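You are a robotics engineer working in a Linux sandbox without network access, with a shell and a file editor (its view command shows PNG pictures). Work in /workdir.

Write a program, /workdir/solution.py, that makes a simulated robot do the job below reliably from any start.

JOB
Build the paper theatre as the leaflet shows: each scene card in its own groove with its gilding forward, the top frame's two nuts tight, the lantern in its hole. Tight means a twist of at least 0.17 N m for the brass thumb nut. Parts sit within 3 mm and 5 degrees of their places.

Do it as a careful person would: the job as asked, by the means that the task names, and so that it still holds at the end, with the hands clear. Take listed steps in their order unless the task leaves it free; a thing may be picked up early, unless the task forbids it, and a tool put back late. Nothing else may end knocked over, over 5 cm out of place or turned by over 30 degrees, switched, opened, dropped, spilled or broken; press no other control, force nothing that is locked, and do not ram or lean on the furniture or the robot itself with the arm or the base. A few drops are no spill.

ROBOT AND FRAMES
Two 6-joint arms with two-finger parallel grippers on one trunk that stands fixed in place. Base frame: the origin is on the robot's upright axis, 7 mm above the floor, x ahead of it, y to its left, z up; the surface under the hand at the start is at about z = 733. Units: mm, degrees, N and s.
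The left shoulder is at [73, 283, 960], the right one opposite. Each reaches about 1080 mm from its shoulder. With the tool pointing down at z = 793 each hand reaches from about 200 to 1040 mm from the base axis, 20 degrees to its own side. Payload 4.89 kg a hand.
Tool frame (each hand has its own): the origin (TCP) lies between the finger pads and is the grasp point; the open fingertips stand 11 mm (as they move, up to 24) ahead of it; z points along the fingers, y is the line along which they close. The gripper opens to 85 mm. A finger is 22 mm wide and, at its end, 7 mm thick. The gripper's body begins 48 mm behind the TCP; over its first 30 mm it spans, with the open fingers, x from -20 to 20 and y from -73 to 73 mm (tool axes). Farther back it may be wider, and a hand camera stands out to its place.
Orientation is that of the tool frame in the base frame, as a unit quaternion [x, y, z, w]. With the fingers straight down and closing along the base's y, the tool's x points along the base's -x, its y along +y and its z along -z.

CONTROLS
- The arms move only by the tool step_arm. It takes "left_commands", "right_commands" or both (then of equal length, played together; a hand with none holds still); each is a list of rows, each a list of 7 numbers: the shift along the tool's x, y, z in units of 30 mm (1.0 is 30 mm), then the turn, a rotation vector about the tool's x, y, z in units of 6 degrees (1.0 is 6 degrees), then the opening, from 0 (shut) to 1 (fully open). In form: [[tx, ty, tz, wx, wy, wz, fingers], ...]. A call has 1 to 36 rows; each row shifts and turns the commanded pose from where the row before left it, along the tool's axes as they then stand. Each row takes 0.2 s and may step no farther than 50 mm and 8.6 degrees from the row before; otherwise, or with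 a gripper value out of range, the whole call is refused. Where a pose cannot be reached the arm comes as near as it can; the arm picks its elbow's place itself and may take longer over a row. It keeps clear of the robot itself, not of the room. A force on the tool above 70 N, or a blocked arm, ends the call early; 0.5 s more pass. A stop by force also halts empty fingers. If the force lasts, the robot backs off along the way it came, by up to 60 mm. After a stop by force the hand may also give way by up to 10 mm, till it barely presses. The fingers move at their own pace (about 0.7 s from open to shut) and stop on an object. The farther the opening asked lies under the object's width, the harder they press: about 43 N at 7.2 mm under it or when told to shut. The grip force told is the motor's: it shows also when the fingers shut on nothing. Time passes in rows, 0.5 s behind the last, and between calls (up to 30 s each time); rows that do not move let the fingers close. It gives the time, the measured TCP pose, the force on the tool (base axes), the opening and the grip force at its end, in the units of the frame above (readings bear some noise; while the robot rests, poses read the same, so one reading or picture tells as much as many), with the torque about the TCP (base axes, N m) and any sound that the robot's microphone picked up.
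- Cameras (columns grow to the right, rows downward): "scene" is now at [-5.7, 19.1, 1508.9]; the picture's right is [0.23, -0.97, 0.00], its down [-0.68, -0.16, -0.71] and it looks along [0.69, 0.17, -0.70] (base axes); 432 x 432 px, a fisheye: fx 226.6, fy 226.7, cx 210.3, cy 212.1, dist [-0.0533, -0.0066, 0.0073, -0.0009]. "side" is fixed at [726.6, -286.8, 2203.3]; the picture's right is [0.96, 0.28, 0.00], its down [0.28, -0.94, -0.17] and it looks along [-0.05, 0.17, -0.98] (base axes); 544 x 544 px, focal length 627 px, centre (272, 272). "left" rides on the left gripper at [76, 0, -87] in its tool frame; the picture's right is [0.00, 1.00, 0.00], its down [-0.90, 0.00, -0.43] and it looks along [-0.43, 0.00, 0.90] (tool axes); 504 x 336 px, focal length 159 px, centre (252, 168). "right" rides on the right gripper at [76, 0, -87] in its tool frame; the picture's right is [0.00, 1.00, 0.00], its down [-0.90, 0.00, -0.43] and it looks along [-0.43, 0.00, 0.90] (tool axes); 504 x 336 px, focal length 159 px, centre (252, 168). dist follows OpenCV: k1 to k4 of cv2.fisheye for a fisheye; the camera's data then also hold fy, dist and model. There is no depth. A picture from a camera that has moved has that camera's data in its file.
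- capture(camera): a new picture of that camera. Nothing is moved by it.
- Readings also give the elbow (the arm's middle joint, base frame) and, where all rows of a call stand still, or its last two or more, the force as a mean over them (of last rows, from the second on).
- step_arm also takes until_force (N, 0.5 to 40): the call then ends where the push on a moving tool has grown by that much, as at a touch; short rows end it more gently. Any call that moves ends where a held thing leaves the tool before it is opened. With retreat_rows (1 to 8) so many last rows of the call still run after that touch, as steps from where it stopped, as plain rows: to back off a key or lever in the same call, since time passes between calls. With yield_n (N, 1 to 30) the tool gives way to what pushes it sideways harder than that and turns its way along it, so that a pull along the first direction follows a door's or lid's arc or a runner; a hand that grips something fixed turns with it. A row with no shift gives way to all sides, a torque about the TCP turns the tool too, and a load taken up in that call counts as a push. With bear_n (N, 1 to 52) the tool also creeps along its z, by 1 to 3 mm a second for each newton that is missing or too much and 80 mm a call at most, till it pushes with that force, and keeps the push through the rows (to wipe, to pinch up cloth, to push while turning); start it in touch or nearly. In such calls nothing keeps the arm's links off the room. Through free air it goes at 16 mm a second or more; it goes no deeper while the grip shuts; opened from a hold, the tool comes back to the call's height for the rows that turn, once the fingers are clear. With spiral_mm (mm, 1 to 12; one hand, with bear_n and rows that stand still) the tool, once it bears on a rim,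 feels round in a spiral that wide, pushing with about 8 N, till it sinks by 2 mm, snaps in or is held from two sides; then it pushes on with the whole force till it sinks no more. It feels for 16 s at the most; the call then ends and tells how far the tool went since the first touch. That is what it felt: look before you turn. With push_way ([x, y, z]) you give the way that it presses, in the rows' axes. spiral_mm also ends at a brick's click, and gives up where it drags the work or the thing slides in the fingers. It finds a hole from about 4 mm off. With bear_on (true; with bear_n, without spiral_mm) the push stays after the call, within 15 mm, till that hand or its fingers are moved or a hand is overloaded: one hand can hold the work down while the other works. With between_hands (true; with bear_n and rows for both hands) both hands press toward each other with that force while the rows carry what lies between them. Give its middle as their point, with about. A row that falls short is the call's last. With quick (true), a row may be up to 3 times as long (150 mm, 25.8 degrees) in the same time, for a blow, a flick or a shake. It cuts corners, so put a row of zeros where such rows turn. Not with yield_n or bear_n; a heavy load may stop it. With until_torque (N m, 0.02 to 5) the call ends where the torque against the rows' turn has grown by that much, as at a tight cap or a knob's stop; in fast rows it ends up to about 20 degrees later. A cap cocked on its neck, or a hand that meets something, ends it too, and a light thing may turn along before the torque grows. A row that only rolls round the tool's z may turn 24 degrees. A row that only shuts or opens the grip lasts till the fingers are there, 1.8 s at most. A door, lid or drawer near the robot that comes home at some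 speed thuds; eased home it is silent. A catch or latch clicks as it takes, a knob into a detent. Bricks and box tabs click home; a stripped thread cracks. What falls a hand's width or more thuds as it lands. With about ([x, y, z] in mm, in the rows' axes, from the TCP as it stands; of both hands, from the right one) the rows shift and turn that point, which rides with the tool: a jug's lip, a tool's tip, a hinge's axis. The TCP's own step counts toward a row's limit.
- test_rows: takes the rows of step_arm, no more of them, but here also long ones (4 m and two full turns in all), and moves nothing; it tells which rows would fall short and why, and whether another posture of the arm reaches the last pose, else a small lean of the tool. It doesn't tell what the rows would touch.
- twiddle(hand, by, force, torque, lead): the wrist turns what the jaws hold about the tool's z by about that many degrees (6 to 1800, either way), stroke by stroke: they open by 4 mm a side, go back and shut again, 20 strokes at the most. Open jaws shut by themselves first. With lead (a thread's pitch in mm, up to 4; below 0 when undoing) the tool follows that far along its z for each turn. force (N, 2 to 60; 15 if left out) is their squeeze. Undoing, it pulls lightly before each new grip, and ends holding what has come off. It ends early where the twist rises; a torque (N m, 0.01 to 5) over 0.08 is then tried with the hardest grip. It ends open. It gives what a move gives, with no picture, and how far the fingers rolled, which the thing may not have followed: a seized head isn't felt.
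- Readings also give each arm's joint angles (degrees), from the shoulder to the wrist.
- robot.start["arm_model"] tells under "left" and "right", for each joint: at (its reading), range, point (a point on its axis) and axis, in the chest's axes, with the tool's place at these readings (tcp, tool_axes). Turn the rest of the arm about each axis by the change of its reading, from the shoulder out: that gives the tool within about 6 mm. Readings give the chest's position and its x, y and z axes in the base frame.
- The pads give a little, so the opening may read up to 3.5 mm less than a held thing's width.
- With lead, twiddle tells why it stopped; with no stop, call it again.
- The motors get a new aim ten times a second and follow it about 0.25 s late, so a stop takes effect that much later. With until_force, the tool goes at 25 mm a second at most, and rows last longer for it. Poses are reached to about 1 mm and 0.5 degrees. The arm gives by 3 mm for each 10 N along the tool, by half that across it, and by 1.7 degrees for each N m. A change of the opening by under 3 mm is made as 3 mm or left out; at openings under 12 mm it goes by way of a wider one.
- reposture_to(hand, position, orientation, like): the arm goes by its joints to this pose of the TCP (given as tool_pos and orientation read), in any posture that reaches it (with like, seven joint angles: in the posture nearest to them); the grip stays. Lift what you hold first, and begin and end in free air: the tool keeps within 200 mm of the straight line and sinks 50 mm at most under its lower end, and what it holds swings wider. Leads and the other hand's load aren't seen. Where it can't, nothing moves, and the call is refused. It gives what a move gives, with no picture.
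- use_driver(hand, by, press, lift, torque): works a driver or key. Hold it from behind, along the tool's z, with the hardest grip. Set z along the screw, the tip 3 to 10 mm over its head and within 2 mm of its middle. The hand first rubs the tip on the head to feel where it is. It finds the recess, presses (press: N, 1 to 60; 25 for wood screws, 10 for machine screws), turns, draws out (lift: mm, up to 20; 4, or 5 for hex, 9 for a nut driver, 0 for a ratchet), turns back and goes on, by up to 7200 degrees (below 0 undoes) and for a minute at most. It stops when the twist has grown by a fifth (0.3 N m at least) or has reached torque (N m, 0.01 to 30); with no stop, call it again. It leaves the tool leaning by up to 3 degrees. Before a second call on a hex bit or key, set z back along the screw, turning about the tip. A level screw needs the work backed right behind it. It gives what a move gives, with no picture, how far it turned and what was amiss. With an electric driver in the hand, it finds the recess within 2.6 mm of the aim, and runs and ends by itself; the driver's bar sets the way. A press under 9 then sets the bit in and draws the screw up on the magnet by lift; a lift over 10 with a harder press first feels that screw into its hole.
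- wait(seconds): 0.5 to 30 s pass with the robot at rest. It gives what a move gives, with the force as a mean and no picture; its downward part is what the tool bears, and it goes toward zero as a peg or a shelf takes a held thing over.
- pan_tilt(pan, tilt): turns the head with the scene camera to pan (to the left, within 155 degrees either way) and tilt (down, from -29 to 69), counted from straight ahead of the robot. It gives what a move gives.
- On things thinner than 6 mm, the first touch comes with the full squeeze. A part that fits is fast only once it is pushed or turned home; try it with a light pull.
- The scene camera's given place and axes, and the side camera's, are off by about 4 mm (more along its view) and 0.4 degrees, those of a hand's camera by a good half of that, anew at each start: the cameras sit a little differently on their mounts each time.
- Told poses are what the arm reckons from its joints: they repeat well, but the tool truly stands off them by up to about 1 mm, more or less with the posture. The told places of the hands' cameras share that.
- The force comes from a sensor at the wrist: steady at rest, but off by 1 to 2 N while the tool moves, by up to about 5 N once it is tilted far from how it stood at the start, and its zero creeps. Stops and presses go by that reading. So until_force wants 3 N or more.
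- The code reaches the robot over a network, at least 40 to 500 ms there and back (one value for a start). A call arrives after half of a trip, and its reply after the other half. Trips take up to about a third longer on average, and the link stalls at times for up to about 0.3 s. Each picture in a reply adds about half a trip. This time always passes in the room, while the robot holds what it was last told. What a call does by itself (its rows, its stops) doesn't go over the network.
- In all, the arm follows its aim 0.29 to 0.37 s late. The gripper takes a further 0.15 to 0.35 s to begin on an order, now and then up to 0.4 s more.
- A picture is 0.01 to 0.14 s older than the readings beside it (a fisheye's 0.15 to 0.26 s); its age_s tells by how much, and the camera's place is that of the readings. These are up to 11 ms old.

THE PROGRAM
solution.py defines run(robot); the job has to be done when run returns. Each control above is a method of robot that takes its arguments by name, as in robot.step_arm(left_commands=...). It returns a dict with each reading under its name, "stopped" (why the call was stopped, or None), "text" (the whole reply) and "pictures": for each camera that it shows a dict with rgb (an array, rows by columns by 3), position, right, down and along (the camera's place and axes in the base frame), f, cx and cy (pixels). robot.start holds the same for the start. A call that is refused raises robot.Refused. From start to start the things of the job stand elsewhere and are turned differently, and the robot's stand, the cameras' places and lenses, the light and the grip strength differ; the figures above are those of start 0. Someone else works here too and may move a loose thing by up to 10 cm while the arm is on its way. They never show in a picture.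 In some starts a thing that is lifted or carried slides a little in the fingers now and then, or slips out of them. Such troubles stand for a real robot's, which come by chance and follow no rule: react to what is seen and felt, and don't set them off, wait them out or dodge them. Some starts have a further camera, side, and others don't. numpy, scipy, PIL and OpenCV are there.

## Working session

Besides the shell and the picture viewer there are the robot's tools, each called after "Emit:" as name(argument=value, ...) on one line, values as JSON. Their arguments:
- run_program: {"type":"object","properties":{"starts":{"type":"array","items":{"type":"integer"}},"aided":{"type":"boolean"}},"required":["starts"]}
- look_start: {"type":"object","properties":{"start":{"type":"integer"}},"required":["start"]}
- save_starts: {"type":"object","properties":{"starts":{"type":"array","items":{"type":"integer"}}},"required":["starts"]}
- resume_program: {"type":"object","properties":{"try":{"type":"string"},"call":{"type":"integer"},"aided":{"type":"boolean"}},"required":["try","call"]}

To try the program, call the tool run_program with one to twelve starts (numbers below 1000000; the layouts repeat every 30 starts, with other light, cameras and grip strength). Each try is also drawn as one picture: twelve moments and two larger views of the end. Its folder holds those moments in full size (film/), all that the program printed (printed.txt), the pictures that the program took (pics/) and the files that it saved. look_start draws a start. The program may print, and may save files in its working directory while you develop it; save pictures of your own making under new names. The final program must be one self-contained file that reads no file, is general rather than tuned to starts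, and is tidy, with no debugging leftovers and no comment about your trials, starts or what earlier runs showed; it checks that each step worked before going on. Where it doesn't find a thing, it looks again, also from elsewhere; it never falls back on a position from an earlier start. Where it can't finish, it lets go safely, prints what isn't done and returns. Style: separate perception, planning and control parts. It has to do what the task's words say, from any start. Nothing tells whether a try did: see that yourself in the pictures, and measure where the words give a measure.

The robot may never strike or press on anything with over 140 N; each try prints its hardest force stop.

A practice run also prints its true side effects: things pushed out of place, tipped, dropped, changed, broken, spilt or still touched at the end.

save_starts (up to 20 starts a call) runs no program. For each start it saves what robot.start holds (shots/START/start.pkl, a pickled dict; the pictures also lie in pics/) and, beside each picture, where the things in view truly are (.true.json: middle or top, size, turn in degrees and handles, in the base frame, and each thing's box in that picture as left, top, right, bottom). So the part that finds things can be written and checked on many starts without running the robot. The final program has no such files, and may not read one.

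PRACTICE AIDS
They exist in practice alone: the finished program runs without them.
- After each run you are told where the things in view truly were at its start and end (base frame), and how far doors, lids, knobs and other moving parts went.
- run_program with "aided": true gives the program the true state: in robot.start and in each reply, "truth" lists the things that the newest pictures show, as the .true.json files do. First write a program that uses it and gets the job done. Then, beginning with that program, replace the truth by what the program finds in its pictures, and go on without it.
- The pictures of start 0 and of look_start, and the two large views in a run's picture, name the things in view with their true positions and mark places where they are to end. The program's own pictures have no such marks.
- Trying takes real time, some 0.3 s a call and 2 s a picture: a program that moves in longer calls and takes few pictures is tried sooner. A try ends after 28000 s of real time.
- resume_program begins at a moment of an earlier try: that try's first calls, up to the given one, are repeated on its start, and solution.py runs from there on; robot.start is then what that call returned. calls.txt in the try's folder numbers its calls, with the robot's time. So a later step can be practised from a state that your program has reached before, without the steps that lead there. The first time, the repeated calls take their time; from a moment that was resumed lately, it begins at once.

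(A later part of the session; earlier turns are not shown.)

```bash
cd /workdir && cat src/60_job.py
```

```text
# ======================================================================================
# The job
# ======================================================================================

LOOKOUTS = [(x, y) for x in (-60, 130) for y in (0, 240, -240, 460, -460)]
FARTHEST_LOOK = 200.0  # behind this, the hand would come near the leaflet
# Shifts of the aim, try by try, for a part that does not go in.
NUDGES = ((0, 0), (0, 0), (0.7, 0), (-0.7, 0), (0, 1), (0, -1), (0, 2.2), (0, -2.2))


class Job:
    def __init__(self, robot):
        readings = dict(robot.start)
        self.arms = [Arm(robot, readings, side) for side in ("right", "left")]
        self.scene = None

    # ---- getting about ----

    def park(self, arm):
        spot_aside = shift(430, arm.sign * 520, self.scene.plinth[2, 3] + 300) @ pointing_down()
        if gap_between(arm.pose, spot_aside)[0] > 20:
            arm.move(*route(self.scene, arm.pose, spot_aside, arm.load))

    def other(self, arm):
        return self.arms[arm is self.arms[0]]

    def travel(self, arm, goal):
        """Take one hand to a pose, with the other out of its way. The lantern, which would
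        roll far, is carried low."""
        self.park(self.other(arm))
        arm.move(*route(self.scene, arm.pose, goal, arm.load, low=arm.carries(Lantern)))

    def look_from(self, arm, x, y, z, lean=0.0):
        """A picture with the TCP as near to this place over the plinth as the arm reaches."""
        self.travel(arm, within_reach(arm, self.scene.plinth @ shift(x, y, z) @ pointing_down(0, lean)))
        return arm.look()

    def arm_for(self, x, y, z, rather):
        """The arm that reaches this place over the plinth; if both or neither do, the one given."""
        place = self.scene.plinth @ shift(x, y, z) @ pointing_down()
        return max((rather, *self.arms), key=lambda arm: arm.kinematics.slack(place) > 10)

    def withdraw(self):
        """Put back what is still held and take both hands out of the way."""
        for arm in self.arms:
            if arm.hold:
                self.set_down(arm)
            elif arm.asked_opening < GRIPS[Card].release:
                arm.grip(GRIPS[Card].release)
        for arm in self.arms:
            self.park(arm)

    # ---- finding things ----

    def find_plinth(self):
        table = shift(z=735)
        for lookout in (None, (650, -60), (500, 200), (500, -300)):
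            for arm in self.arms:
                home = arm.pose
                if lookout:
                    arm.move(shift(*lookout, 1080) @ pointing_down())
                view = arm.look()
                arm.mount = view.mount = calibrate_mount([view])
                arm.move(home)
                for fit in spot([view], UPRIGHT[Plinth], table):
                    return level(fit.pose)
        raise Trouble("the plinth was not found")

    def survey(self):
        for arm in self.arms:
            arm.grip(FULL_OPENING)
        scene = self.scene = Scene(self.find_plinth())
        for arm in self.arms:
            views = [self.look_from(arm, x, arm.sign * y, z)
                     for x, y, z in ((20, 60, 190), (-100, 235, 150), (-20, 235, 155), (50, 235, 150))]
            arm.mount = calibrate_mount(views)
            for view in views:
                view.mount = arm.mount
            arm.roll, plinth = calibrate_roll(views, scene.plinth)
            for view in views:
                view.tool = view.tool @ turn(z=arm.roll)
            arm.grey = colour_at(views, apply(plinth, line((-40, 0, 0), (60, 0, 0), 8)[:, :3]))
            for view in views:
                view.grey = arm.grey
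            scene.plinth = level(plinth)
            scene.note(views, Wall)
            scene.note(views, Card, rows=[wall.pose[:3, 3] for wall in scene.known("wall")
                                          if (inv(plinth) @ wall.pose)[1, 3] * arm.sign > 0])
            if not scene.known("leaflet"):
                scene.note([self.look_from(arm, 0, arm.sign * 40, 190, 25)], Leaflet)
            for shape in (Frame, Lantern, Nut):
                scene.note(views, shape)
        scene.note_slots()

    def locate(self, kind, near):
        """The loose thing of a kind that is nearest to a pose. If that is in doubt or unknown,
        looks where it was last or is glimpsed, and then all round."""
        scene, visited = self.scene, []
        hints = scene.known(kind, near)
        if hints and hints[0].merit > GLIMPSED:
            return hints[0]
        last = hints[0].pose if hints else near
        lookouts = sorted(LOOKOUTS, key=lambda place: gap_between(scene.plinth @ shift(*place), last)[0])
        for _ in range(len(LOOKOUTS) + 4):
            places = [apply(inv(scene.plinth), hint.middle)[:2] for hint in hints] + lookouts
            places = [place for place in places if all(norm(place - seen) > 40 for seen in visited)]
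            if not places:
                break
            visited.append(np.array(places[0]))
            views = self.look_round(*places[0])
            scene.note(views, SHAPES[kind])
            scene.note_fallen(views, kind, last)
            hints = scene.known(kind, near)
            for thing in hints:
                if thing.fallen and norm(apply(inv(scene.plinth), thing.middle)[:2] - visited[-1]) > 90:
                    thing.merit = GLIMPSED
                if thing.merit > GLIMPSED:
                    scene.note_slots()
                    return thing
        raise Trouble("the part was not found")

    def look_round(self, x, y):
        """Pictures of a place of the plinth's frame from three sides."""
        arm = self.arm_for(x + 60, y, 190, rather=self.arms[int(y > 0)])
        arm.grip(FULL_OPENING)
        return [self.look_from(arm, min(x + dx, FARTHEST_LOOK), y + dy, z)
                for dx, dy, z in ((-20, 0, 190), (20, 45, 160), (75, -45, 150))]

    # ---- picking up and setting down ----

    @staticmethod
    def close_on(thing, plan, goal):
        """Close the fingers on a thing at a pose of the tool; False if they did not get it."""
        arm, grip, opening = plan.arm, plan.grip, plan.arm.asked_opening
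        near = stand_off(thing, goal, min(grip.depth + 8, 38, gap_between(arm.pose, goal)[0]))
        way = unit((goal - near)[:3, 3])
        arm.move(near)
        arm.settle(near, 0.6)
        if not arm.lower(goal[2, 3], 5, 2.5, way) or arm.pose[2, 3] < goal[2, 3] + 3.5:
            arm.grip(0)
            if grip.fits(arm.opening):
                off = six_of(inv(arm.pose) @ goal)
                picked = shift(off[0], 0, off[2]) @ inv(plan.grasp)
                arm.hold = Hold(thing, grip, picked, picked)
                return True
            arm.grip(opening)
        arm.move(near, raised(near, 20))
        return False

    def take(self, thing, plan, goal):
        """Grip a thing and lift it; False if that failed."""
        if self.close_on(thing, plan, goal):
            plan.arm.move(raised(plan.arm.pose, plan.grip.lift), stride=6)
        return plan.arm.hold is not None

    def pick(self, thing, plan):
        """Look at a loose thing from close by and take it; False if that failed."""
        arm, scene = plan.arm, self.scene
        arm.grip(plan.grip.opening)
        with suppress(FellShort):
            self.travel(arm, stand_off(thing, thing.stance @ plan.grasp))
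        there = arm.near(stand_off(thing, thing.stance @ plan.grasp)) and (
            scene.confirm(arm.look(), thing) or thing.shape is Card)
        scene.loose.remove(thing)
        if not there or not self.take(thing, plan, thing.stance @ plan.grasp):
            scene.misses.append((arm.side, thing.stance @ plan.grasp))
            return False
        if thing.shape in (Frame, Nut) and not self.check_hold(arm, arm.look()):
            self.set_down(arm)  # it was shifted after the look
        return arm.hold is not None

    @staticmethod
    def check_hold(arm, view):
        """See how the held part lies in the fingers now; False if it is not seen there."""
        hold = arm.hold
        if not hold.grip.fits(arm.opening):
            raise Slipped(f"the part slipped out of the {arm.side} hand")
        measured = measure_in_hand(view, hold.thing.shape, hold.picked, hold.grip.slides)
        if measured is not None:
            hold.measured = measured
        return measured is not None

    @staticmethod
    def let_go(arm, away=(0, 0, 30)):
        arm.grip(arm.hold.grip.release)
        arm.hold = None
        arm.move(shift(*away) @ arm.pose, stride=8)

    def set_down(self, arm, place=None):
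        """Set the held thing down, by default where it came from."""
        hold = arm.hold
        hold.thing.pose = place = self.scene.resting_place(hold.thing) if place is None else place
        self.travel(arm, raised(place @ inv(hold.measured), 45))
        self.check_hold(arm, arm.look())
        for dx in (0, 0.8, -0.8, 1.6, -1.6, 2.4, -2.4):  # feeling for the rack's slot
            goal = place @ shift(dx) @ inv(hold.measured)
            arm.settle(raised(goal, arm.pose[2, 3] + 5 - goal[2, 3]))
            arm.sink(goal[2, 3] - 3)
            if arm.pose[2, 3] < goal[2, 3] + 8:
                break
        self.let_go(arm)

    def hand_over(self, first, second):
        """Hold a part that was picked up lying upright, and take it by its top with the other
        hand; False if that failed and it was laid down again."""
        giver, taker, thing = first.arm, second.arm, first.arm.hold.thing
        self.travel(giver, self.scene.plinth @ first.seat @ first.grasp)
        self.check_hold(giver, giver.look())
        upright = Thing(thing.kind, giver.pose @ giver.hold.measured)
        taker.grip(second.grip.opening)
        taker.move(*route(self.scene, taker.pose, stand_off(upright, upright.pose @ second.grasp), []))
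        if not self.close_on(upright, second, upright.pose @ second.grasp):
            self.set_down(giver, thing.pose)
            return False
        taker.hold.thing, thing.fallen = thing, ()
        self.let_go(giver, -60 * giver.pose[:3, 2])
        return True

    def draw_upright(self, wall, leaning, plan):
        """Hook a finger over the top of a wall in a leaning pose, draw it upright between the
        fingers and take it; False if that failed."""
        arm, path = plan.arm, hooking_path(leaning, plan)
        self.scene.loose.remove(wall)
        arm.grip(plan.grip.opening)
        self.travel(arm, raised(path[0], 20))
        if any(arm.creep(pose, 8) for pose in path):
            arm.move(raised(arm.pose, 40), stride=6)
            return False
        return self.take(wall, plan, wall.pose @ plan.grasp)

    def fetch(self, thing, seats):
        """Get a thing into a hand that can put it in one of seats(grasp), and tell that hand's
        plan; None if the thing has to be looked for again."""
        scene = self.scene
        if plan := plan_transfer(self.arms, scene, thing, seating_grips(thing), seats):
            if thing.shape is Frame:  # in the hand, it will hide the theatre
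                self.travel(plan.arm, raised(scene.plinth @ plan.seat @ plan.grasp, 45))
                scene.update_plinth(plan.arm.look())
            return plan if self.pick(thing, plan) else None
        if thing.shape is Wall and 5 < tilt_of(thing.stance) < 45:
            leaning, foot = thing.pose, level(thing.pose @ shift(z=-WALL_HEIGHT))
            thing.pose, thing.fallen = raised(foot, WALL_HEIGHT + 4), ()
            if plan := plan_transfer(self.arms, scene, thing, seating_grips(thing), seats):
                return plan if self.draw_upright(thing, leaning, plan) else None
        elif plans := plan_hand_over(self.arms, scene, thing, seats):
            return plans[1] if self.pick(thing, plans[0]) and self.hand_over(*plans) else None
        elif plan := plan_shifting(self.arms, scene, thing):
            if self.pick(thing, plan):
                self.set_down(plan.arm, scene.plinth @ plan.seat)
            return None
        raise Trouble("the part cannot be reached")

    # ---- putting in ----

    def line_up(self, arm, seat, entry, aside):
        """Bring the held part over its seat, a little above where it enters, and tell the tool's
        pose that seats it. The first look is from aside, where the part hides less of the theatre."""
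        scene, hold = self.scene, arm.hold

        def above(pose):
            return raised(pose, 30) if arm.carries(Lantern) else cruising(pose, scene.plinth, arm.load)

        self.travel(arm, above(scene.plinth @ shift(y=aside) @ seat @ inv(hold.measured)))
        view = arm.look()
        self.check_hold(arm, view)
        scene.update_plinth(view, moved(arm.load, view.tool))
        goal = scene.plinth @ seat @ inv(hold.measured)
        arm.move(above(goal), raised(goal, entry + 13), stride=15)
        view = arm.look()
        if hold.thing.shape not in (Wall, Card):  # their edges now mingle with the theatre's
            self.check_hold(arm, view)
        scene.update_plinth(view, moved(arm.load, view.tool))
        return scene.plinth @ seat @ inv(hold.measured)

    def insert(self, arm, seat, entry, aside):
        """Lower the held part into its seat, which it enters so far above; False if it won't go."""
        shape = arm.hold.thing.shape
        for attempt, (dx, dy) in enumerate(NUDGES):
            goal = self.line_up(arm, seat, entry, aside)
            goal = shift(*self.scene.plinth[:3, :3] @ (dx, dy, 0)) @ goal
            as_picked = (self.scene.plinth @ seat @ inv(arm.hold.picked))[2, 3]
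            goal[2, 3] = seated = max(goal[2, 3], as_picked)
            arm.settle(raised(goal, entry + 8))
            if arm.sink(seated + max(entry - 7, 2)):
                if attempt == 0 or shape not in (Nut, Lantern):
                    continue
                arm.bear(8, spiral_mm=4)
                if norm((arm.pose - goal)[:2, 3]) > 3.5:  # the part has tipped over, not sunk in
                    continue
            if not arm.sink(seated + 9, 6, 4.0):
                arm.sink(as_picked + arm.hold.grip.short)
            if arm.pose[2, 3] < seated + (12 if shape in (Card, Frame) else 3.5):
                return True
        return False

    def feel_top(self, arm, place, wiggle=False):
        """Press lightly with shut fingers at a place of the plinth's frame, and tell how far above
        it they meet something. With wiggle, they work down what has caught on the way."""
        top = apply(self.scene.plinth @ place, (0, 0, tip_reach(0)))
        touch = shift(*top) @ pointing_down(heading(arm.pose))
        arm.grip(0)
        if arm.opening > 1.5:
            raise Trouble("the part sticks up out of its place")
        self.travel(arm, raised(touch, 26))
        for _ in range(4):
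            arm.lower(top[2] - 3.5, 3)
            height = arm.pose[2, 3] - top[2]
            if height < 1.5:
                break
            if wiggle:
                arm.bear(8, spiral_mm=4)
                arm.move(raised(arm.pose, 6), raised(touch, height + 6), stride=15)
        arm.move(raised(touch, 30), stride=15)
        return height

    def check_seated(self, arm, kind, seat):
        """The pose in which a part stands in the theatre; None if it is not in its seat."""
        if SHAPES[kind] is Card:
            return seat if abs(self.feel_top(arm, seat)) < 2.5 else None
        if SHAPES[kind] is Frame:  # its holes may catch on the studs
            for y in (66, -66, 66):
                arm = self.arm_for(STAGE_X, y, FRAME_TOP + 55, rather=arm)
                if abs(self.feel_top(arm, shift(STAGE_X, y, FRAME_TOP), wiggle=True)) > 2.5:
                    return None
        x, y = seat[:2, 3]
        for dx, dy, z in ((30, -0.4 * y, 160), (0, 0, 190), (-30, -0.7 * y, 160)):
            arm = self.arm_for(x + dx, y + dy, z, rather=arm)
            pose = self.scene.inspect(self.look_from(arm, x + dx, y + dy, z), kind, seat)
            if pose is not None and (np.abs(pose[:3, 3] - seat[:3, 3]) < (2, 2, 3)).all():
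                return shift(*pose[:2, 3], seat[2, 3]) @ turn(z=yaw_of(pose))
        return None

    def put_in(self, plan, entry, aside):
        """Seat the held part and let go of it; if it then sits wrong, take it again and start over.
        False if it was put back or has fallen."""
        arm, thing = plan.arm, plan.arm.hold.thing
        for _ in range(4):
            if not self.insert(arm, plan.seat, entry, aside):
                self.set_down(arm)
                return False
            released, thing.fallen = arm.pose, ()
            self.let_go(arm)
            pose = self.check_seated(arm, thing.kind, plan.seat)
            if pose is not None:
                self.scene.built.append(Thing(thing.kind, pose))
                return True
            arm.grip(plan.grip.release)
            self.travel(arm, stand_off(thing, released))
            if not self.take(thing, plan, released):
                thing.pose = self.scene.plinth @ plan.seat
                return False
        raise Trouble("the part does not sit in its place")

    def fit(self, kind, seats, entry, aside):
        """Fetch a part and put it in one of seats(grasp), which it enters so far above.
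        aside(plan) tells where to look from before."""
        scene = self.scene
        for _ in range(12):
            thing = self.locate(kind, scene.plinth @ seats(np.eye(4))[0])
            try:
                plan = self.fetch(thing, seats)
                if plan and self.put_in(plan, entry, aside(plan)):
                    return
            except Slipped:
                for arm in self.arms:
                    if arm.hold:
                        thing.pose[:2, 3] = (arm.pose @ arm.hold.measured)[:2, 3]
                        arm.hold = None
            scene.doubt(thing)
        raise Trouble("the part could not be put in")

    def fit_wall(self, side):
        seat = shift(STAGE_X, side * WALL_Y, WALL_TOP) @ turn(z=90 * side)
        self.fit("wall", lambda grasp: [seat], WALL_HEIGHT - WALL_TOP, lambda plan: -25 * side)

    def fit_card(self, name):
        x = GROOVES[list(CARDS).index(name)]
        walls = [part.pose for part in self.scene.built if part.shape is Wall]
        right, left = sorted((apply(wall, (-1, -x * np.sign(wall[1, 3]), 0)) for wall in walls), key=lambda end: end[1])
        yaw = np.degrees(np.arctan2(right[0] - left[0], left[1] - right[1]))
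        seat = shift(*(left + right)[:2] / 2, CARD_HEIGHT) @ turn(z=yaw)
        self.fit(name, lambda grasp: [seat], WALL_TOP, lambda plan: -25 * np.sign(plan.grasp[1, 0]))

    def fit_frame(self):
        seats = [shift(STAGE_X, 0, FRAME_TOP) @ turn(z=yaw) for yaw in (0, 180)]
        self.fit("frame", lambda grasp: seats, STUD_TOP - WALL_TOP, lambda plan: 0)

    def fit_nut(self, side):
        top = FRAME_TOP + THREAD_TURNS * THREAD_PITCH + NUT_HEIGHT
        self.fit("nut", facing_robot([shift(STAGE_X, side * STUD_Y, top)]),
                 STUD_TOP + NUT_HEIGHT - top, lambda plan: -25 * side)

    def fit_lantern(self):
        seat = shift(*LANTERN_HOLE, LANTERN_HEIGHT - LANTERN_PEG)
        self.fit("lantern", facing_robot([seat]), LANTERN_PEG, lambda plan: -25)

    # ---- the nuts ----

    def screw(self, nut, turns, squeeze):
        """Screw a nut down by so many turns, or till it is tight; tells whether it is."""
        scene, lowest = self.scene, FRAME_TOP + NUT_HEIGHT
        arm, pose = plan_screwing(self.arms, scene.plinth @ nut.pose)
        arm.grip(GRIPS[Nut].opening)
        self.travel(arm, raised(pose, 35))
        scene.update_plinth(arm.look())
        pose = shift(*apply(scene.plinth, nut.pose[:3, 3])[:2] - pose[:2, 3], 0) @ pose
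        arm.settle(raised(pose, 15), 0.6)
        wrist, offset, tight = arm.wrist, pose[2, 3] - nut.pose[2, 3], False
        for left in range(360 * turns, 0, -720):
            arm.move(pose_of(arm.pose[:3, :3], (*pose[:2, 3], offset + nut.pose[2, 3])), stride=6)
            rolled, twist = arm.twiddle(min(left, 720), TIGHT, squeeze)
            nut.pose[2, 3] = max(lowest, nut.pose[2, 3] - THREAD_PITCH * rolled / 360)
            if twist >= TIGHT:
                nut.pose[2, 3], tight = lowest, True
                arm.twiddle(90, TIGHTEST, HARD_SQUEEZE)
                break
        arm.move(raised(arm.pose, 30), stride=10)
        arm.unwind(wrist)
        return tight

    def tighten_nuts(self):
        """The studs stand outside the walls, so that one nut alone would lever the frame up.
        Both are run down to a turn short, and then tightened in turn, twice over."""
        first, second = (part for part in self.scene.built if part.shape is Nut)
        for nut in (first, second):
            self.screw(nut, int(THREAD_TURNS) - 1, LIGHT_SQUEEZE)
        tight = {}
        for count, nut in enumerate((second, first) * 3, 1):
            tight[nut] = self.screw(nut, 5, HARD_SQUEEZE)
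            if count >= 4 and all(tight.values()):
                return
        raise Trouble("a nut turns without getting tight")


def run(robot):
    job = Job(robot)
    steps = [("finding the parts", job.survey),
             ("the left wall", job.fit_wall, 1),
             ("the right wall", job.fit_wall, -1),
             *((f"the {name} card", job.fit_card, name) for name in CARDS),
             ("the top frame", job.fit_frame),
             ("the right nut", job.fit_nut, -1),
             ("the left nut", job.fit_nut, 1),
             ("tightening the nuts", job.tighten_nuts),
             ("the lantern", job.fit_lantern)]
    for done, (title, step, *arguments) in enumerate(steps):
        try:
            step(*arguments)
        except (Trouble, robot.Refused) as trouble:
            print(f"Stopped at {title}: {trouble}.")
            print(f"Not done: {', '.join(title for title, *_ in steps[done:])}.")
            break
    else:
        print("The theatre is built.")
    try:
        job.withdraw()
    except (Trouble, robot.Refused) as trouble:
        print(f"The hands could not be cleared: {trouble}.")
```

```bash
cd /workdir && cat src/40_planning.py
```

```text
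# ======================================================================================
# Planning: reach, clearance and the choice of hand and grasp
# ======================================================================================


WIDEST_HEADING = 170.0  # the wrist never turns the camera through the back


class Kinematics:
    def __init__(self, start, side):
        model = start["arm_model"][side]
        chest = pose_of(np.array(start["chest axes"]).T, start["chest position"])
        real = norm(model["axis"], axis=1) > 0
        self.rest, self.limits = np.array(model["at"])[real], np.array(model["range"])[real]
        self.points = apply(chest, model["point"])[real]
        self.axes = (np.array(model["axis"]) @ chest[:3, :3].T)[real]
        self.tool = chest @ pose_of(np.array(model["tool_axes"]).T, model["tcp"])

    def forward(self, joints):
        """The tool's pose and its Jacobian (turns weighted as at 300 mm)."""
        chain, lines = np.eye(4), []
        for axis, point, angle in zip(self.axes, self.points, joints - self.rest):
            lines.append((chain[:3, :3] @ axis, apply(chain, point)))
            chain = chain @ shift(*point) @ turn(*(axis * angle)) @ shift(*-point)
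        tool = chain @ self.tool
        axes, points = map(np.array, zip(*lines))
        return tool, np.c_[np.cross(axes, tool[:3, 3] - points), 300 * axes].T

    def slack(self, goal):
        """Degrees left to the nearest joint limit, a straight elbow included; -1 if out of reach."""
        joints = self.rest.copy()
        for _ in range(30):
            tool, jacobian = self.forward(joints)
            spin = cv2.Rodrigues(goal[:3, :3] @ tool[:3, :3].T)[0].ravel()
            error = np.r_[goal[:3, 3] - tool[:3, 3], 300 * spin]
            if norm(error) < 1:
                return min((joints - self.limits[:, 0]).min(), (self.limits[:, 1] - joints).min())
            step = np.degrees(np.linalg.solve(jacobian.T @ jacobian + 25 * np.eye(6), jacobian.T @ error))
            joints = np.clip(joints + step * min(1, 25 / np.abs(step).max()), *self.limits.T)
        return -1.0


@dataclass
class Grip:
    """How a shape is held."""
    width: float  # of the part between the pads
    opening: float  # of the fingers as they come
    release: float  # of the fingers as they leave
    depth: float  # of the fingertips below the part's top
    lift: float  # that takes the part clear of its rack and its neighbours
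    places: list  # (x, y, yaw of the tool) in the part's frame
    leans: tuple
    slides: tuple  # how far the part may shift along and turn about the tool's axes
    short: float = -5.0  # the hand ends at least this far above where it would seat the part
    tolerance: float = 1.8  # of the width
    rolls: tuple = (0,)  # of the tool about its own axis

    def fits(self, opening):
        return abs(opening - self.width) < self.tolerance

    def poses(self):
        """The tool's poses in the part's frame."""
        for (x, y, yaw), lean, roll in itertools.product(self.places, self.leans, self.rolls):
            corner = 11 * np.sin(np.radians(abs(lean)))
            tips = shift(x, y, corner - self.depth) @ pointing_down(yaw, lean)
            yield tips @ turn(z=roll) @ shift(z=-tip_reach(self.width))


def all_round(step):
    return [(0, 0, yaw) for yaw in range(-180, 180, step)]


GRIPS = {
    Wall: Grip(14, 34, 24, 30, 90, [(0, 28, -90), (0, -28, 90)], (0, 10, 20), (1, 0, 4, 0, 4, 0)),
    Card: Grip(3, 22, 12.5, 12, 90, [(0, 15, -90), (0, -15, 90)], (0, 8), (0.8, 0, 3, 0, 4, 0),
               short=3),
    Frame: Grip(FRAME_BAR, 37, 27, 7.5, 40, [(x, 0, yaw) for x in (57.5, -57.5) for yaw in (90, -90)],
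                (0, 8, 16, -8, -16), (2, 0, 4, 4, 4, 0)),
    Nut: Grip(2 * NUT_RADIUS, 42, 34, 10, 40, all_round(15), (0, 10, 20), (0.3, 0, 4, 0, 0, 0)),
    Lantern: Grip(2 * LANTERN_RADIUS, 35, 27, 20, 40, all_round(30), (0, 10, 20), (0.3, 0, 4, 4, 4, 0)),
}
RESCUE_SLIDES = (2, 0.5, 2, 3, 3, 3)


def seating_grips(thing):
    """The grips with which a thing can be put straight into its seat."""
    grip = GRIPS[thing.shape]
    if not thing.upright:
        return []
    if thing.fallen and thing.shape in (Wall, Card):  # it may lean on its neighbour
        return [replace(grip, depth=depth) for depth in (grip.depth, 12, 6)]
    return [grip]


def rescue_grips(kind):
    """The grips with which a fallen part can be picked up: the lantern by its post, a wall or
    card by the faces at one end, and a card by a side bar with one finger in its window."""
    shape, slides, grips = SHAPES[kind], RESCUE_SLIDES, []
    if shape is Lantern:
        grips += [Grip(2 * LANTERN_POST, 24, 20, 51.5, 40, [(x, 0, yaw)], (sense * lean,), slides, tolerance=4)
                  for yaw, sense in ((0, 1), (180, -1)) for x, lean in ((2, 70), (3.5, 80))]
    if shape in (Wall, Card):
        width, length, height = 2 * shape.boxes[0].half
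        grips += [Grip(width, width + 12, width + 10, height - 18, 40,
                       [(0, side * (length / 2 - 14), 90 * side)], (lean,), slides)
                  for side in (1, -1) for lean in (-60, -72)]
    if kind in SIDE_BARS:
        width, depth = SIDE_BARS[kind]
        for face, side, lean in itertools.product((1, -1), (1, -1), (55, 72, 89)):
            place = face * (11 * np.cos(np.radians(lean)) - 4), side * (CARD_WIDTH - width) / 2, 0
            grips.append(Grip(width, width + 18, width + 10, depth + 23, 40, [place], (-lean * face,),
                              slides, tolerance=4))
    return grips


def heading(tool):
    """The yaw of a tool that points down; 0 has the camera on the robot's side."""
    return np.degrees(np.arctan2(-tool[0, 1], tool[1, 1]))


@cache
def hand_points(*openings):
    return np.vstack([box.surface(7) for box in sum(map(finger_boxes, openings), WRIST_BOXES)])


def clearance(points, pose, obstacles):
    points = apply(pose, points)
    return min((box.distance(points).min() for box in obstacles), default=np.inf)


def stand_off(thing, tool, distance=45):
    """Where the hand comes from to grip a thing: from above, or along the fingers if it has fallen."""
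    return tool @ shift(z=-distance) if thing.fallen else raised(tool, distance)


def cruising(tool, plinth, load):
    """The same pose, high enough to take the fingers and their load (boxes in the tool frame)
    over the studs, even if the load sags."""
    hang = tip_reach(0)
    for box in load:
        corners = box.surface(np.inf) @ tool[:3, :3].T
        hang = max(hang, 8 + (0.1 * norm(corners[:, :2], axis=1) - corners[:, 2]).max())
    return raised(tool, max(0, plinth[2, 3] + STUD_TOP + 12 + hang - tool[2, 3]))


@dataclass
class Plan:
    arm: object
    grip: Grip
    grasp: np.ndarray  # the tool in the part's frame
    seat: np.ndarray  # the part's goal in the plinth's frame
    merit: float


def plan_transfer(arms, scene, thing, grips, seats, holder=()):
    """The hand, the grasp and the one of seats(grasp) that leave the most room to reach and
    to pass things by, or None. holder gives the boxes of a hand that holds the thing."""
    obstacles, best = scene.boxes(but=[thing]) + scene.racks, None
    around = [*obstacles, *holder]
    if thing.fallen:  # the fingers may touch what it lies on
        supports = [*moved(scene.theatre.boxes, scene.plinth), *scene.racks, slab(-50, -2).moved(scene.table)]
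        around = moved(supports, shift(z=-8)) + scene.loose_boxes(but=[thing])
    for grip, grasp in ((grip, grasp) for grip in grips for grasp in grip.poses()):
        pick, load = thing.stance @ grasp, moved(thing.shape.boxes, inv(grasp))
        passed = [pick, stand_off(thing, pick)] if thing.fallen else [pick]
        room = min(clearance(hand_points(grip.opening, grip.width), pose, around) for pose in passed)
        for seat in seats(grasp) if room > 2 and abs(heading(pick)) <= WIDEST_HEADING else ():
            put = scene.plinth @ seat @ grasp
            merit = min(room, 12) / 6 - max(tilt_of(pick), tilt_of(put)) / 10
            merit -= (abs(heading(pick)) + abs(heading(put))) / 360
            if abs(heading(put)) > WIDEST_HEADING or (best and merit + 1.5 < best.merit):
                continue
            room_to_put = clearance(hand_points(grip.release), raised(put, max(grip.short, 0)), obstacles)
            if room_to_put < -1.5:
                continue
            merit += min(room_to_put - 5, 0) / 2
            poses = [pick, put, *(cruising(pose, scene.plinth, load) for pose in (pick, put))]
            for arm in arms:
                slack = min(arm.kinematics.slack(pose) for pose in poses)
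                crossing = max(0, -arm.sign * pick[1, 3] / 100 - 1)
                total = merit + min(slack, 45) / 30 - crossing - 2 * scene.times_missed(arm.side, pick)
                if slack > 6 and (best is None or total > best.merit):
                    best = Plan(arm, grip, grasp, seat, total)
    return best


def facing_robot(seats):
    """Seats for a round part, turned so that the hand comes from the robot's side."""
    return lambda grasp: [seat @ turn(z=yaw - heading(grasp))
                          for seat in seats for yaw in (0, 30, -30, 60, -60)]


def shifting_lantern(lantern, spots):
    """Grips of a lying lantern, by its post or by its two ends, and seats that lay it on these spots."""
    sides = [(*apply(turn(z=yaw), (4 - abs(yaw) / 10, 0, 0))[:2], yaw) for yaw in (0, 20, -20)]
    post = Grip(2 * LANTERN_POST, 14, 20, 42, 40, sides, (60, 75, 90, 105, 120), RESCUE_SLIDES,
                short=0, tolerance=4, rolls=(0, 180))
    ends = replace(post, width=LANTERN_HEIGHT, opening=77, release=77, depth=44.5, leans=(90,), rolls=(90, -90))
    lying = postures([LANTERN_RADIUS], (90, -90, 135, -135), [90], -LANTERN_HEIGHT / 2)
    return [post, replace(post, depth=55), ends], lambda grasp: [
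        spot @ posture @ turn(z=-yaw_of(grasp @ turn(y=-90))) for spot in spots for posture in lying]


def shifting_nut(nut, spots):
    """Grips of a nut, and seats that set it on these spots. If it is not upright, they tip it by
    about a quarter turn: from its head onto its rim, or from its rim onto its boss."""
    if nut.upright:
        return [GRIPS[Nut]], facing_robot([raised(spot, NUT_HEIGHT) for spot in spots])
    grip = replace(GRIPS[Nut], depth=7.5, leans=(-165,), slides=RESCUE_SLIDES, short=0)
    if tilt_of(nut.pose) > 45:
        grip = replace(grip, depth=13, leans=(-75, -90), places=[(-4, 0, 0)])
    tools = [raised(spot, NUT_RADIUS) @ pointing_down(yaw, -65) @ shift(z=-tip_reach(grip.width))
             for spot in spots for yaw in (115, -115)]
    return [grip], lambda grasp: [tool @ inv(grasp) for tool in tools]


def plan_shifting(arms, scene, thing):
    """How to set a small part down in front of the plinth, where both hands get at it; or None."""
    if shifting := {Nut: shifting_nut, Lantern: shifting_lantern}.get(thing.shape):
        spots, boxes = [shift(-135, y, -PLINTH_HEIGHT) for y in (0, -50, 50)], scene.boxes(but=[thing])
        free = [spot for spot in spots if clearance(spot[None, :3, 3], scene.plinth, boxes) > 35]
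        return plan_transfer(arms, scene, thing, *shifting(thing, free))
    return None


def plan_hand_over(arms, scene, thing, seats):
    """A plan for one hand to pick up a lying part and hold it upright in mid-air, and one for
    the other hand to take it from there to its seat; or None."""
    ahead = inv(scene.plinth) @ shift(scene.plinth[0, 3] - 100, 0, scene.plinth[2, 3] + 250)
    without, pairs = replace(scene, loose=[other for other in scene.loose if other is not thing]), []
    for (giver, taker), grip in itertools.product((arms, arms[::-1]), rescue_grips(thing.kind)):
        held_up = ahead @ turn(z=-65 * giver.sign - yaw_of(next(grip.poses()) @ turn(y=-90)))
        if first := plan_transfer([giver], scene, thing, [grip], lambda grasp: [held_up]):
            upright = Thing(thing.kind, scene.plinth @ held_up)
            hand = moved(finger_boxes(grip.release) + WRIST_BOXES, upright.pose @ first.grasp)
            if second := plan_transfer([taker], without, upright, seating_grips(upright), seats, hand):
                pairs.append((first, second))
    return max(pairs, key=lambda pair: pair[0].merit + pair[1].merit, default=None)


def hooking_path(wall, plan):
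    """Poses of the tool that take its front finger down before a wall in a leaning pose, and
    then along with the wall's top edge, ever deeper, till the hand is over the wall's foot."""
    grip, foot = plan.grip, level(wall @ shift(z=-WALL_HEIGHT))
    spare = (grip.opening - grip.width) / 2
    tilts = np.linspace(tilt_of(wall), np.degrees(spare / WALL_HEIGHT), 5)
    edges = [apply(turn(y=-tilt), (-grip.width / 2, 0, WALL_HEIGHT)) for tilt in tilts]
    path = [shift(*edge) @ shift(grip.opening / 2, 0, grip.depth - depth)
            for edge, depth in zip(edges, (4.5, 5, 8, 12, 16))]
    return [foot @ pose @ plan.grasp for pose in (shift(-4) @ path[0], *path)]


def plan_screwing(arms, nut):
    """The hand that best reaches straight down to a nut, and its pose there."""
    grasp = next(GRIPS[Nut].poses())
    poses = [shift(*apply(nut, grasp[:3, 3])) @ pointing_down(yaw) for yaw in (0, 45, -45)]
    slack, arm, pose = max(((min(arm.kinematics.slack(pose), arm.kinematics.slack(raised(pose, 40))), arm, pose)
                            for arm in arms for pose in poses), key=lambda choice: choice[0])
    if slack < 3:
        raise Trouble("no hand reaches straight down to a nut")
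    return arm, pose


def within_reach(arm, pose):
    """The pose, drawn toward the arm's shoulder as far as needed."""
    for _ in range(40):
        if arm.kinematics.slack(pose) > 10:
            break
        pose = shift(*15 * unit((arm.kinematics.points[0] - pose[:3, 3]) * (1, 1, 0))) @ pose
    return pose


def blend(a, b, share):
    """A pose between two that point down, never turning through the back."""
    yaw = heading(a) + share * (heading(b) - heading(a))
    rest_a, rest_b = (turn(z=-heading(pose))[:3, :3] @ pose[:3, :3] for pose in (a, b))
    lean = nudge(share * six_of(pose_of(rest_a.T @ rest_b, 0)))
    place = a[:3, 3] + share * (b[:3, 3] - a[:3, 3])
    return shift(*place) @ turn(z=yaw) @ pose_of(rest_a, 0) @ lean


def detour(scene, start, goal, load, obstacles):
    """Poses from start to goal that swing toward the robot as far as the obstacles require,
    and whether they clear them. load holds the boxes of what is carried, in the tool frame."""
    points = np.vstack([hand_points(40)[::6], *(box.surface(15) for box in load)])
    needed = min(20, *(clearance(points, pose, obstacles) - 1 for pose in (start, goal)))
    for back in range(0, 241, 40):
        way = shift(*-back * scene.plinth[:3, 0])
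        stops = [start, way @ start, way @ blend(start, goal, 0.5), way @ goal, goal]
        passed = [blend(a, b, share) for a, b in zip(stops, stops[1:]) for share in (0.25, 0.5, 0.75, 1)]
        if min(clearance(points, pose, obstacles) for pose in passed) > needed:
            return stops, True
    return stops, False


def route(scene, start, goal, load, low=False):
    """Poses from start to goal that go over the theatre and keep off the leaflet.
    A low route goes round the theatre's front instead, if that way is free."""
    if low:
        ends = [raised(pose, max(start[2, 3], goal[2, 3]) - pose[2, 3]) for pose in (start, goal)]
        stops, free = detour(scene, *ends, load, scene.boxes() + scene.racks)
        if free:
            return [*stops, goal]
    ends = [cruising(pose, scene.plinth, load) for pose in (start, goal)]
    leaflet = [box for thing in scene.known("leaflet") for box in thing.boxes]
    return [*detour(scene, *ends, load, leaflet)[0], goal]
```

```bash
cd /workdir && cat src/50_control.py && cat dev.py && cat lg.sh cl.sh sm.py
```

```text
# ======================================================================================
# Control: one arm's moves, grips and pictures
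# ======================================================================================

FULL_OPENING = 85.0
LIGHT_SQUEEZE, HARD_SQUEEZE = 15, 60  # N


@dataclass
class Hold:
    """A thing in a hand, with its pose in the tool frame as picked up and as last measured."""
    thing: Thing
    grip: Grip
    picked: np.ndarray
    measured: np.ndarray


class Arm:
    def __init__(self, robot, readings, side):
        self.robot, self.readings, self.side = robot, readings, side
        self.sign = 1 if side == "left" else -1
        self.kinematics = Kinematics(robot.start, side)
        self.mount, self.roll, self.grey = CAMERA_MOUNT, 0.0, np.zeros(3)
        self.asked_opening = min(self.opening, FULL_OPENING)
        self.hold = None

    @property
    def load(self):
        """The boxes of what the hand carries, in the tool frame."""
        return moved(self.hold.thing.shape.boxes, self.hold.measured) if self.hold else []

    @property
    def opening(self):
        return self.readings[f"{self.side}_grip_width"]

    @property
    def wrist(self):
        return self.readings[f"{self.side}_joint angles"][-1]

    @property
    def pose(self):
        rotation = Rotation.from_quat(self.readings[f"{self.side}_orientation"]).as_matrix()
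        return pose_of(rotation, self.readings[f"{self.side}_tool_pos"]) @ turn(z=self.roll)

    def near(self, pose):
        distance, angle = gap_between(self.pose, pose)
        return distance < 6 and angle < 2.5

    def carries(self, shape):
        return self.hold is not None and self.hold.thing.shape is shape

    def call(self, control, **arguments):
        reply = getattr(self.robot, control)(**arguments)
        self.readings.update(reply)
        return reply

    def look(self):
        picture = self.call("capture", camera=self.side)["pictures"][self.side]
        axes = np.array([picture[name] for name in ("right", "down", "along")]).T
        rotation = Rotation.from_matrix(axes @ CAMERA_MOUNT[:3, :3].T).as_matrix()
        tool = pose_of(rotation, self.pose[:3, 3]) @ turn(z=self.roll)
        centre = np.array([picture["cx"], picture["cy"]]) - 0.5
        return View(picture["rgb"].astype(np.float32), picture["f"], centre, tool, self.mount,
                    self.opening, self.grey)

    def rows_for(self, motion, stride, still=0):
        """Rows for a straight motion that is given in the gripper's axes."""
        six = six_of(turn(z=self.roll) @ motion @ turn(z=-self.roll))
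        count = int(max(1, np.ceil(norm(six[:3]) / stride), np.ceil(norm(six[3:]) / 8)))
        grip = self.asked_opening / FULL_OPENING
        rows = [[*(turn(*(six[3:] * k / count))[:3, :3].T @ six[:3] / count / 30),
                 *(six[3:] / count / 6), grip] for k in range(count)]
        return np.array(rows + [[0] * 6 + [grip]] * still).tolist()

    def play(self, rows, **options):
        """Run rows; tells why they were stopped, or None."""
        for first in range(0, len(rows), 36):
            commands = {f"{self.side}_commands": rows[first:first + 36]}
            stopped = self.call("step_arm", **commands, **options)["stopped"]
            if stopped and "left the tool" in stopped and self.hold:
                raise Slipped(f"the part slipped out of the {self.side} hand")
            if stopped:
                return stopped
        return None

    def move(self, *stops, stride=40.0):
        """Go through free air, straight from one pose to the next."""
        rows, here = [], self.pose
        for stop in stops:
            if max(gap_between(here, stop)) > 0.5:
                rows, here = rows + self.rows_for(inv(here) @ stop, stride, still=1), stop
        stopped = self.play(rows)
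        if not stopped and not self.near(stops[-1]):  # a push had held it off its aim at the start
            stopped = self.play(self.rows_for(inv(self.pose) @ stops[-1], 5), until_force=8)
        if not self.near(stops[-1]):
            raise FellShort(f"the {self.side} hand fell short: {stopped or 'out of reach'}")

    def settle(self, goal, within=0.25):
        """Take out the error that the readings still show. The arm ignores very small steps,
        so each correction comes with a hop."""
        for _ in range(6):
            miss = goal[:3, 3] - self.pose[:3, 3]
            if max(norm(miss[:2]), abs(miss[2]) / 3, gap_between(self.pose, goal)[1] / 0.6) < within:
                return
            self.move(raised(goal, 3), goal, stride=15)

    def creep(self, goal, force, stride=2.5):
        """Go slowly to a pose; True if a touch ended it."""
        return bool(self.play(self.rows_for(inv(self.pose) @ goal, stride), until_force=force))

    def lower(self, height, force, stride=1.0, way=(0, 0, -1)):
        """Creep down to a height of the TCP; True if a touch ended it."""
        distance = (height - self.pose[2, 3]) / way[2]
        return self.creep(shift(*distance * np.array(way)) @ self.pose, force, stride)

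    def bear(self, force, **options):
        """Push straight down with a steady force."""
        way = (turn(z=self.roll)[:3, :3] @ -self.pose[2, :3]).tolist()
        self.play(self.rows_for(np.eye(4), 1.0, still=4), bear_n=force, push_way=way, **options)

    def sink(self, height, force=4, stride=1.0):
        """Go down to a height of the TCP, lightly pushing past what only brushes the load;
        True if something bars the way."""
        while self.pose[2, 3] > height + 1 and self.lower(height, force, stride):
            touched = self.pose[2, 3]
            if touched > height + 1:
                self.bear(5)
                if self.pose[2, 3] > touched - 1.5:
                    return True
        return False

    def grip(self, opening):
        """Drive the fingers to an opening and wait till they rest."""
        self.asked_opening = float(np.clip(opening, 0, FULL_OPENING))
        self.play(self.rows_for(np.eye(4), 1.0, still=4))

    def twiddle(self, degrees, torque, squeeze):
        """Screw a nut down till the twist reaches the torque. Tells how far the fingers rolled
        and the twist that stopped them, 0 if none did."""
        reply = self.call("twiddle", hand=self.side, by=degrees, lead=THREAD_PITCH, torque=torque,
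                          force=squeeze)
        self.asked_opening = self.opening
        stopped = reply["stopped"] or ""
        slipping = re.search(r"at about ([\d.]+) N m", stopped)
        twist = float(slipping[1]) if slipping else torque * ("rose to the torque" in stopped)
        return reply["fingers rolled"], twist

    def unwind(self, wrist):
        """Roll the tool back to a reading of the last joint."""
        sense = self.kinematics.axes[-1] @ self.kinematics.tool[:3, 2]
        half = turn(z=sense * (wrist - self.wrist) / 2)
        self.move(self.pose @ half, self.pose @ half @ half)




# ---------------- development hooks (not part of the final program) ----------------
import pickle, time
np.set_printoptions(precision=2, suppress=True, linewidth=200)
_LOG = []; _REC = []; _N = [0]
def log(*a):
    _LOG.append(' '.join(str(np.round(x, 2)) if isinstance(x, (float, np.floating)) else str(x) for x in a))
_look = Arm.look
def _look2(self):
    v = _look(self); v.n = _N[0]
    _REC.append(dict(n=v.n, side=self.side, image=v.image.astype('u1'), focal=v.focal, centre=v.centre, tool=v.tool, mount=v.mount, opening=v.opening, grey=v.grey, truth=self.readings.get('truth')))
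    return v
Arm.look = _look2
_call = Arm.call
def _call2(self, control, **k):
    r = _call(self, control, **k); _N[0] += 1
    if control != 'capture':
        o = {a: b for a, b in k.items() if 'commands' not in a and a not in ('push_way', 'hand')}
        n = len(k.get(self.side + '_commands', []))
        log(f'#{_N[0]} t={r.get("time_s")} {self.side} {control} n={n} {o or ""} p={self.pose[:3,3]} w={self.opening} F={np.array(self.readings[self.side+"_wrist_force"])} M={np.array(self.readings[self.side+"_moment"])} G={self.readings[self.side+"_gripper_force"]}', str(r.get('stopped') or '').replace('the force on the tool changed by as much as was asked','TOUCH').split('; the commanded')[0][:200],
            ' | '.join(l for l in r['text'].split('\n') if not l.startswith(('time_s', 'left_', 'right_', 'chest', 'head pan', 'left joints', 'right joints', 'stopped', 'stops so far'))))
    return r
Arm.call = _call2
_fit = fit_edges
_OV = {}; _Q = [0]
_spot = spot
def spot(views, pat, *a, **k):
    shape = pat.shape
    _Q[0] = 1
    try: F = _spot(views, pat, *a, **k)
    finally: _Q[0] = 0
    log('   spot', shape.__name__, [v.n for v in views], *[f'{f.pose[:2,3]} {f.merit:.0f};' for f in F]); return F
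_spf = spot_fallen
def spot_fallen(views, pat, *a, **k):
    _Q[0] = 1
    try: F = _spf(views, pat, *a, **k)
    finally: _Q[0] = 0
    log('   fallen', pat.shape.__name__, [v.n for v in views], *[f'{apply(f.pose,(0,0,pat.shape.boxes[0].pose[2,3]))} tilt {tilt_of(f.pose):.0f} {f.merit:.0f};' for f in F[:3]]); return F
def fit_edges(views, shape, place, sigma, reaches, blockers=(), start=None):
    f = _fit(views, shape, place, sigma, reaches, blockers, start)
    name = getattr(shape, '__name__', type(shape).__name__)
    if not _Q[0]: log(f'   fit {name} views={[getattr(v,"n",0) for v in views]} x={f.values} sd={f.spread} sup={f.support:.2f} n={f.count}')
    for v in ([] if _Q[0] else views):
        pose = place(f.values, v)
        pts, nn, found, _ = match_edges(v, shape, pose, 1.5, blockers)
        px = v.pixels(apply(inv(v.camera) @ pose, pts))
        _OV.setdefault(getattr(v, 'n', 0), {})[name + str(np.round(pose[:2, 3] / 12))] = (px, (px * nn).sum(1) - found)
    return f
_STATES = {}
def true(word):
    T = _REC[-1]['truth']; T = T['things'] if isinstance(T, dict) else T
    return [(t['centre'], t['yaw'], t['tilt']) for t in T if word in t['name']]
def snapshot(job, tag):
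    _STATES[_N[0]] = pickle.dumps((tag, job.scene.plinth, [a.grey for a in job.arms], [(t.kind, t.pose, t.merit, t.colour) for t in job.scene.loose], [(t.kind, t.pose) for t in job.scene.built],
        [(t.kind, t.pose) for t in job.scene.slots], [(a.mount, a.roll, a.asked_opening) for a in job.arms], {k: job.arms[0].robot.start.get(k) for k in ('arm_model', 'chest axes', 'chest position')}))
    log('STATE', _N[0], tag)
def restore(robot, blob, n):
    tag, plinth, grey, loose, built, racks, arms, start = pickle.loads(blob)
    robot.start.update(start); job = Job(robot); _N[0] = n
    job.scene = Scene(plinth, [Thing(*t) for t in loose], [Thing(*t) for t in built], [Thing(*t) for t in racks] if isinstance(racks, list) else [])
    if not isinstance(racks, list): job.scene.note_slots()
    for t in job.scene.loose:
        if t.colour is None and t.kind in CARDS: t.colour = np.array(CARDS[t.kind])
    for k, a in enumerate(job.arms): a.grey = grey[k] if isinstance(grey, list) else grey
    for a, (m, r, o) in zip(job.arms, arms): a.mount, a.roll, a.asked_opening = m, r, o
    return job
def _wrap(name):
    f = getattr(Job, name)
    def g(self, *a, **k):
        snapshot(self, (name, *a)); return f(self, *a, **k)
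    setattr(Job, name, g)
for _n in ('fit_wall', 'fit_card', 'fit_frame', 'fit_nut', 'tighten_nuts', 'fit_lantern'): _wrap(_n)
_plan = plan_transfer
def plan_transfer(arms, scene, thing, *a, **k):
    p = _plan(arms, scene, thing, *a, **k)
    log('PLAN', thing.kind + '-FALLEN' * bool(thing.fallen), six_of(inv(scene.plinth) @ thing.pose), *((p.arm.side, 'grasp', six_of(p.grasp)[:3], 'pick', heading(thing.pose @ p.grasp), 'put', heading(p.seat @ p.grasp), 'lean', tilt_of(p.grasp), p.merit) if p else ('NONE',)))
    return p
_insp = Scene.inspect
def _insp2(self, view, kind, seat, *a, **k):
    p = _insp(self, view, kind, seat, *a, **k); log('SEATED', kind, None if p is None else six_of(inv(seat) @ p)); return p
Scene.inspect = _insp2
_mih = measure_in_hand
def measure_in_hand(view, shape, held, *a, **k):
    p = _mih(view, shape, held, *a, **k); true = ''
    T = _REC[-1]['truth']; T = T['things'] if isinstance(T, dict) else T
    if T:
        mid = shape.boxes[0].pose[2, 3]; c = apply(view.tool @ held, (0, 0, mid)); t = min(T, key=lambda t: norm(t['centre'] - c))
        true = f"TRUE {t['name'].split()[-1]} off {(t['centre'] - c) @ view.tool[:3, :3]} tilt {t.get('tilt')} est {'' if p is None else apply(p, (0, 0, mid)) - apply(held, (0, 0, mid))}"
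    log('INHAND', shape.__name__, view.n, None if p is None else six_of(p @ inv(held))[3:], true); return p
_conf = Scene.confirm
def _conf2(self, view, thing):
    r = _conf(self, view, thing)
    if not r: log('GONE', thing.kind, view.n)
    return r
Scene.confirm = _conf2
_ft = Job.feel_top
def _ft2(self, arm, seat, **k):
    r = _ft(self, arm, seat, **k); log('FELT', r); return r
Job.feel_top = _ft2
def _tinit(self, *a):
    import traceback; Exception.__init__(self, *a); log('TROUBLE' if type(self) is Trouble else 'SLIPPED', a, [f'{f.name}:{f.lineno}' for f in traceback.extract_stack()[-5:-1]])
Trouble.__init__ = _tinit
_sd = Job.set_down
def _sd2(self, *a):
    log('SETDOWN'); return _sd(self, *a)
Job.set_down = _sd2
_tk = Job.take
def _tk2(*a):
    log('TAKE'); return _tk(*a)
Job.take = _tk2
_lu = Job.line_up
def _lu2(self, *a):
    g = _lu(self, *a); log('LINEUP', g[:3, 3]); return g
Job.line_up = _lu2
_DROP = {}
_play = Arm.play
def _play2(self, rows, **o):
    k = self.hold and self.hold.thing.kind
    if k in _DROP and not o and any(any(r[:6]) for r in rows):
        if _DROP[k] < len(rows):
            n = _DROP.pop(k); rows = [list(r) for r in rows[:n + 3]]
            rows += [[0] * 7 for _ in range(n + 3 - len(rows))]
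            for r in rows[n:]: r[6] = (self.hold.grip.width + 4) / 85
            h, self.hold = self.hold, None
            _play(self, rows); self.hold = h; log('INJECTED', k, n)
            raise Slipped('injected')
        _DROP[k] -= len(rows)
    return _play(self, rows, **o)
Arm.play = _play2
_co = Job.close_on
def _co2(thing, plan, goal):
    T = _REC[-1]['truth']; T = T['things'] if isinstance(T, dict) else T
    if T:
        c = apply(thing.pose, (0, 0, thing.shape.boxes[0].pose[2, 3])); t = min(T, key=lambda t: norm(t['centre'] - c))
        log('AIM', thing.kind, 'fallen' * bool(thing.fallen), c - t['centre'], round(np.degrees(np.arccos(min(1, thing.pose[2, 2])))), t['tilt'], t['name'])
    r = _co(thing, plan, goal)
    if not r: log('MISSED', thing.kind)
    return r
Job.close_on = staticmethod(_co2)
_run = run
def run(robot):
    t0 = time.process_time()
    try:
        _run(robot)
    except Exception as e:
        import traceback; log('TROUBLE', repr(e), [f'{f.name}:{f.lineno}' for f in traceback.extract_tb(e.__traceback__)]); print('FAILED', repr(e))
    finally:
        log('cpu', time.process_time() - t0)
        open('log.txt', 'w').write('\n'.join(_LOG) + '\n')
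        for r in _REC: r['jpg'] = cv2.imencode('.png', r.pop('image'))[1]
        pickle.dump((_REC, _OV), open('views.pkl', 'wb')); pickle.dump(_STATES, open('states.pkl', 'wb'))
#!/bin/bash
# key lines of a run's log
grep -E "^(STATE|INJECTED|AIM|MISSED|GONE|PLAN|SETDOWN|TROUBLE|SLIPPED|SEATED|INHAND|FELT)|   fallen|   spot|thud" /workdir/runs/$1*/log.txt | grep -vE "injected|${2:-zzzz}" | sed -E 's/ +/ /g; s/(\.[0-9])[0-9]/\1/g; s/step_arm.*G=//' | cut -c1-170 | uniq
#!/bin/bash
# cl.sh RUN FROM TO : compact call log
awk -v a=$2 -v b=$3 '/^#/{n=substr($1,2)+0} n>=a&&n<=b' /workdir/runs/$1*/log.txt | grep -v '^   ' | sed -E "s/ +/ /g; s/M=\[[^]]*\]//; s/step_arm //; s/stopped in row//; s/\((right|left) hand\)//; s/t=[0-9.]+ //" | cut -c1-170
# sm.py RUNGLOB : one-line-per-part summary
import sys,glob,re
for d in sorted(glob.glob(f'/workdir/runs/{sys.argv[1]}*')):
    L=open(d+'/log.txt').read().split('\n'); out=[]; cur=None
    for l in L:
        if l.startswith('STATE'): cur=dict(tag=re.sub(r"[(),']|fit_|card ",'',l.split(' ',2)[2])+'@'+l.split()[1],plans=0,inh=0,odd=[]); out.append(cur)
        elif cur is None: continue
        elif l.startswith('PLAN'):
            cur['plans']+=1
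            if 'NONE' in l: cur['odd'].append('noplan')
        elif l.startswith('LINEUP'): cur['inh']+=1
        elif l.startswith('TAKE'): cur['takes']=cur.get('takes',0)+1; cur['odd']+=['retake']*(cur['takes']>cur['plans'])
        elif l.startswith('SETDOWN'): cur['odd'].append('SETDOWN')
        elif l.startswith('INHAND'):
            if ' None' in l.split('TRUE')[0]: cur['odd'].append('inhand?'+l.split()[2])
        elif l.startswith('GONE'): cur['odd'].append('gone'+l.split()[2])
        elif l.startswith('SEATED') and 'None' in l: cur['odd'].append('unseated')
        elif l.startswith('#') and re.search('thud|sound|left the tool|leaves|slip|crack|blocked',l): cur['odd'].append('EVENT'+l.split()[0])
    print(d.split('/')[-1],' '.join(f"[{c['tag']} p{c['plans']} h{c['inh']} {' '.join(c['odd'])}]" for c in out if c['plans']>1 or c['odd'] or c['inh']>1),'|',out[-1]['tag'] if out else '',[l for l in L if re.match('TROUBLE',l)], L[-2])
```

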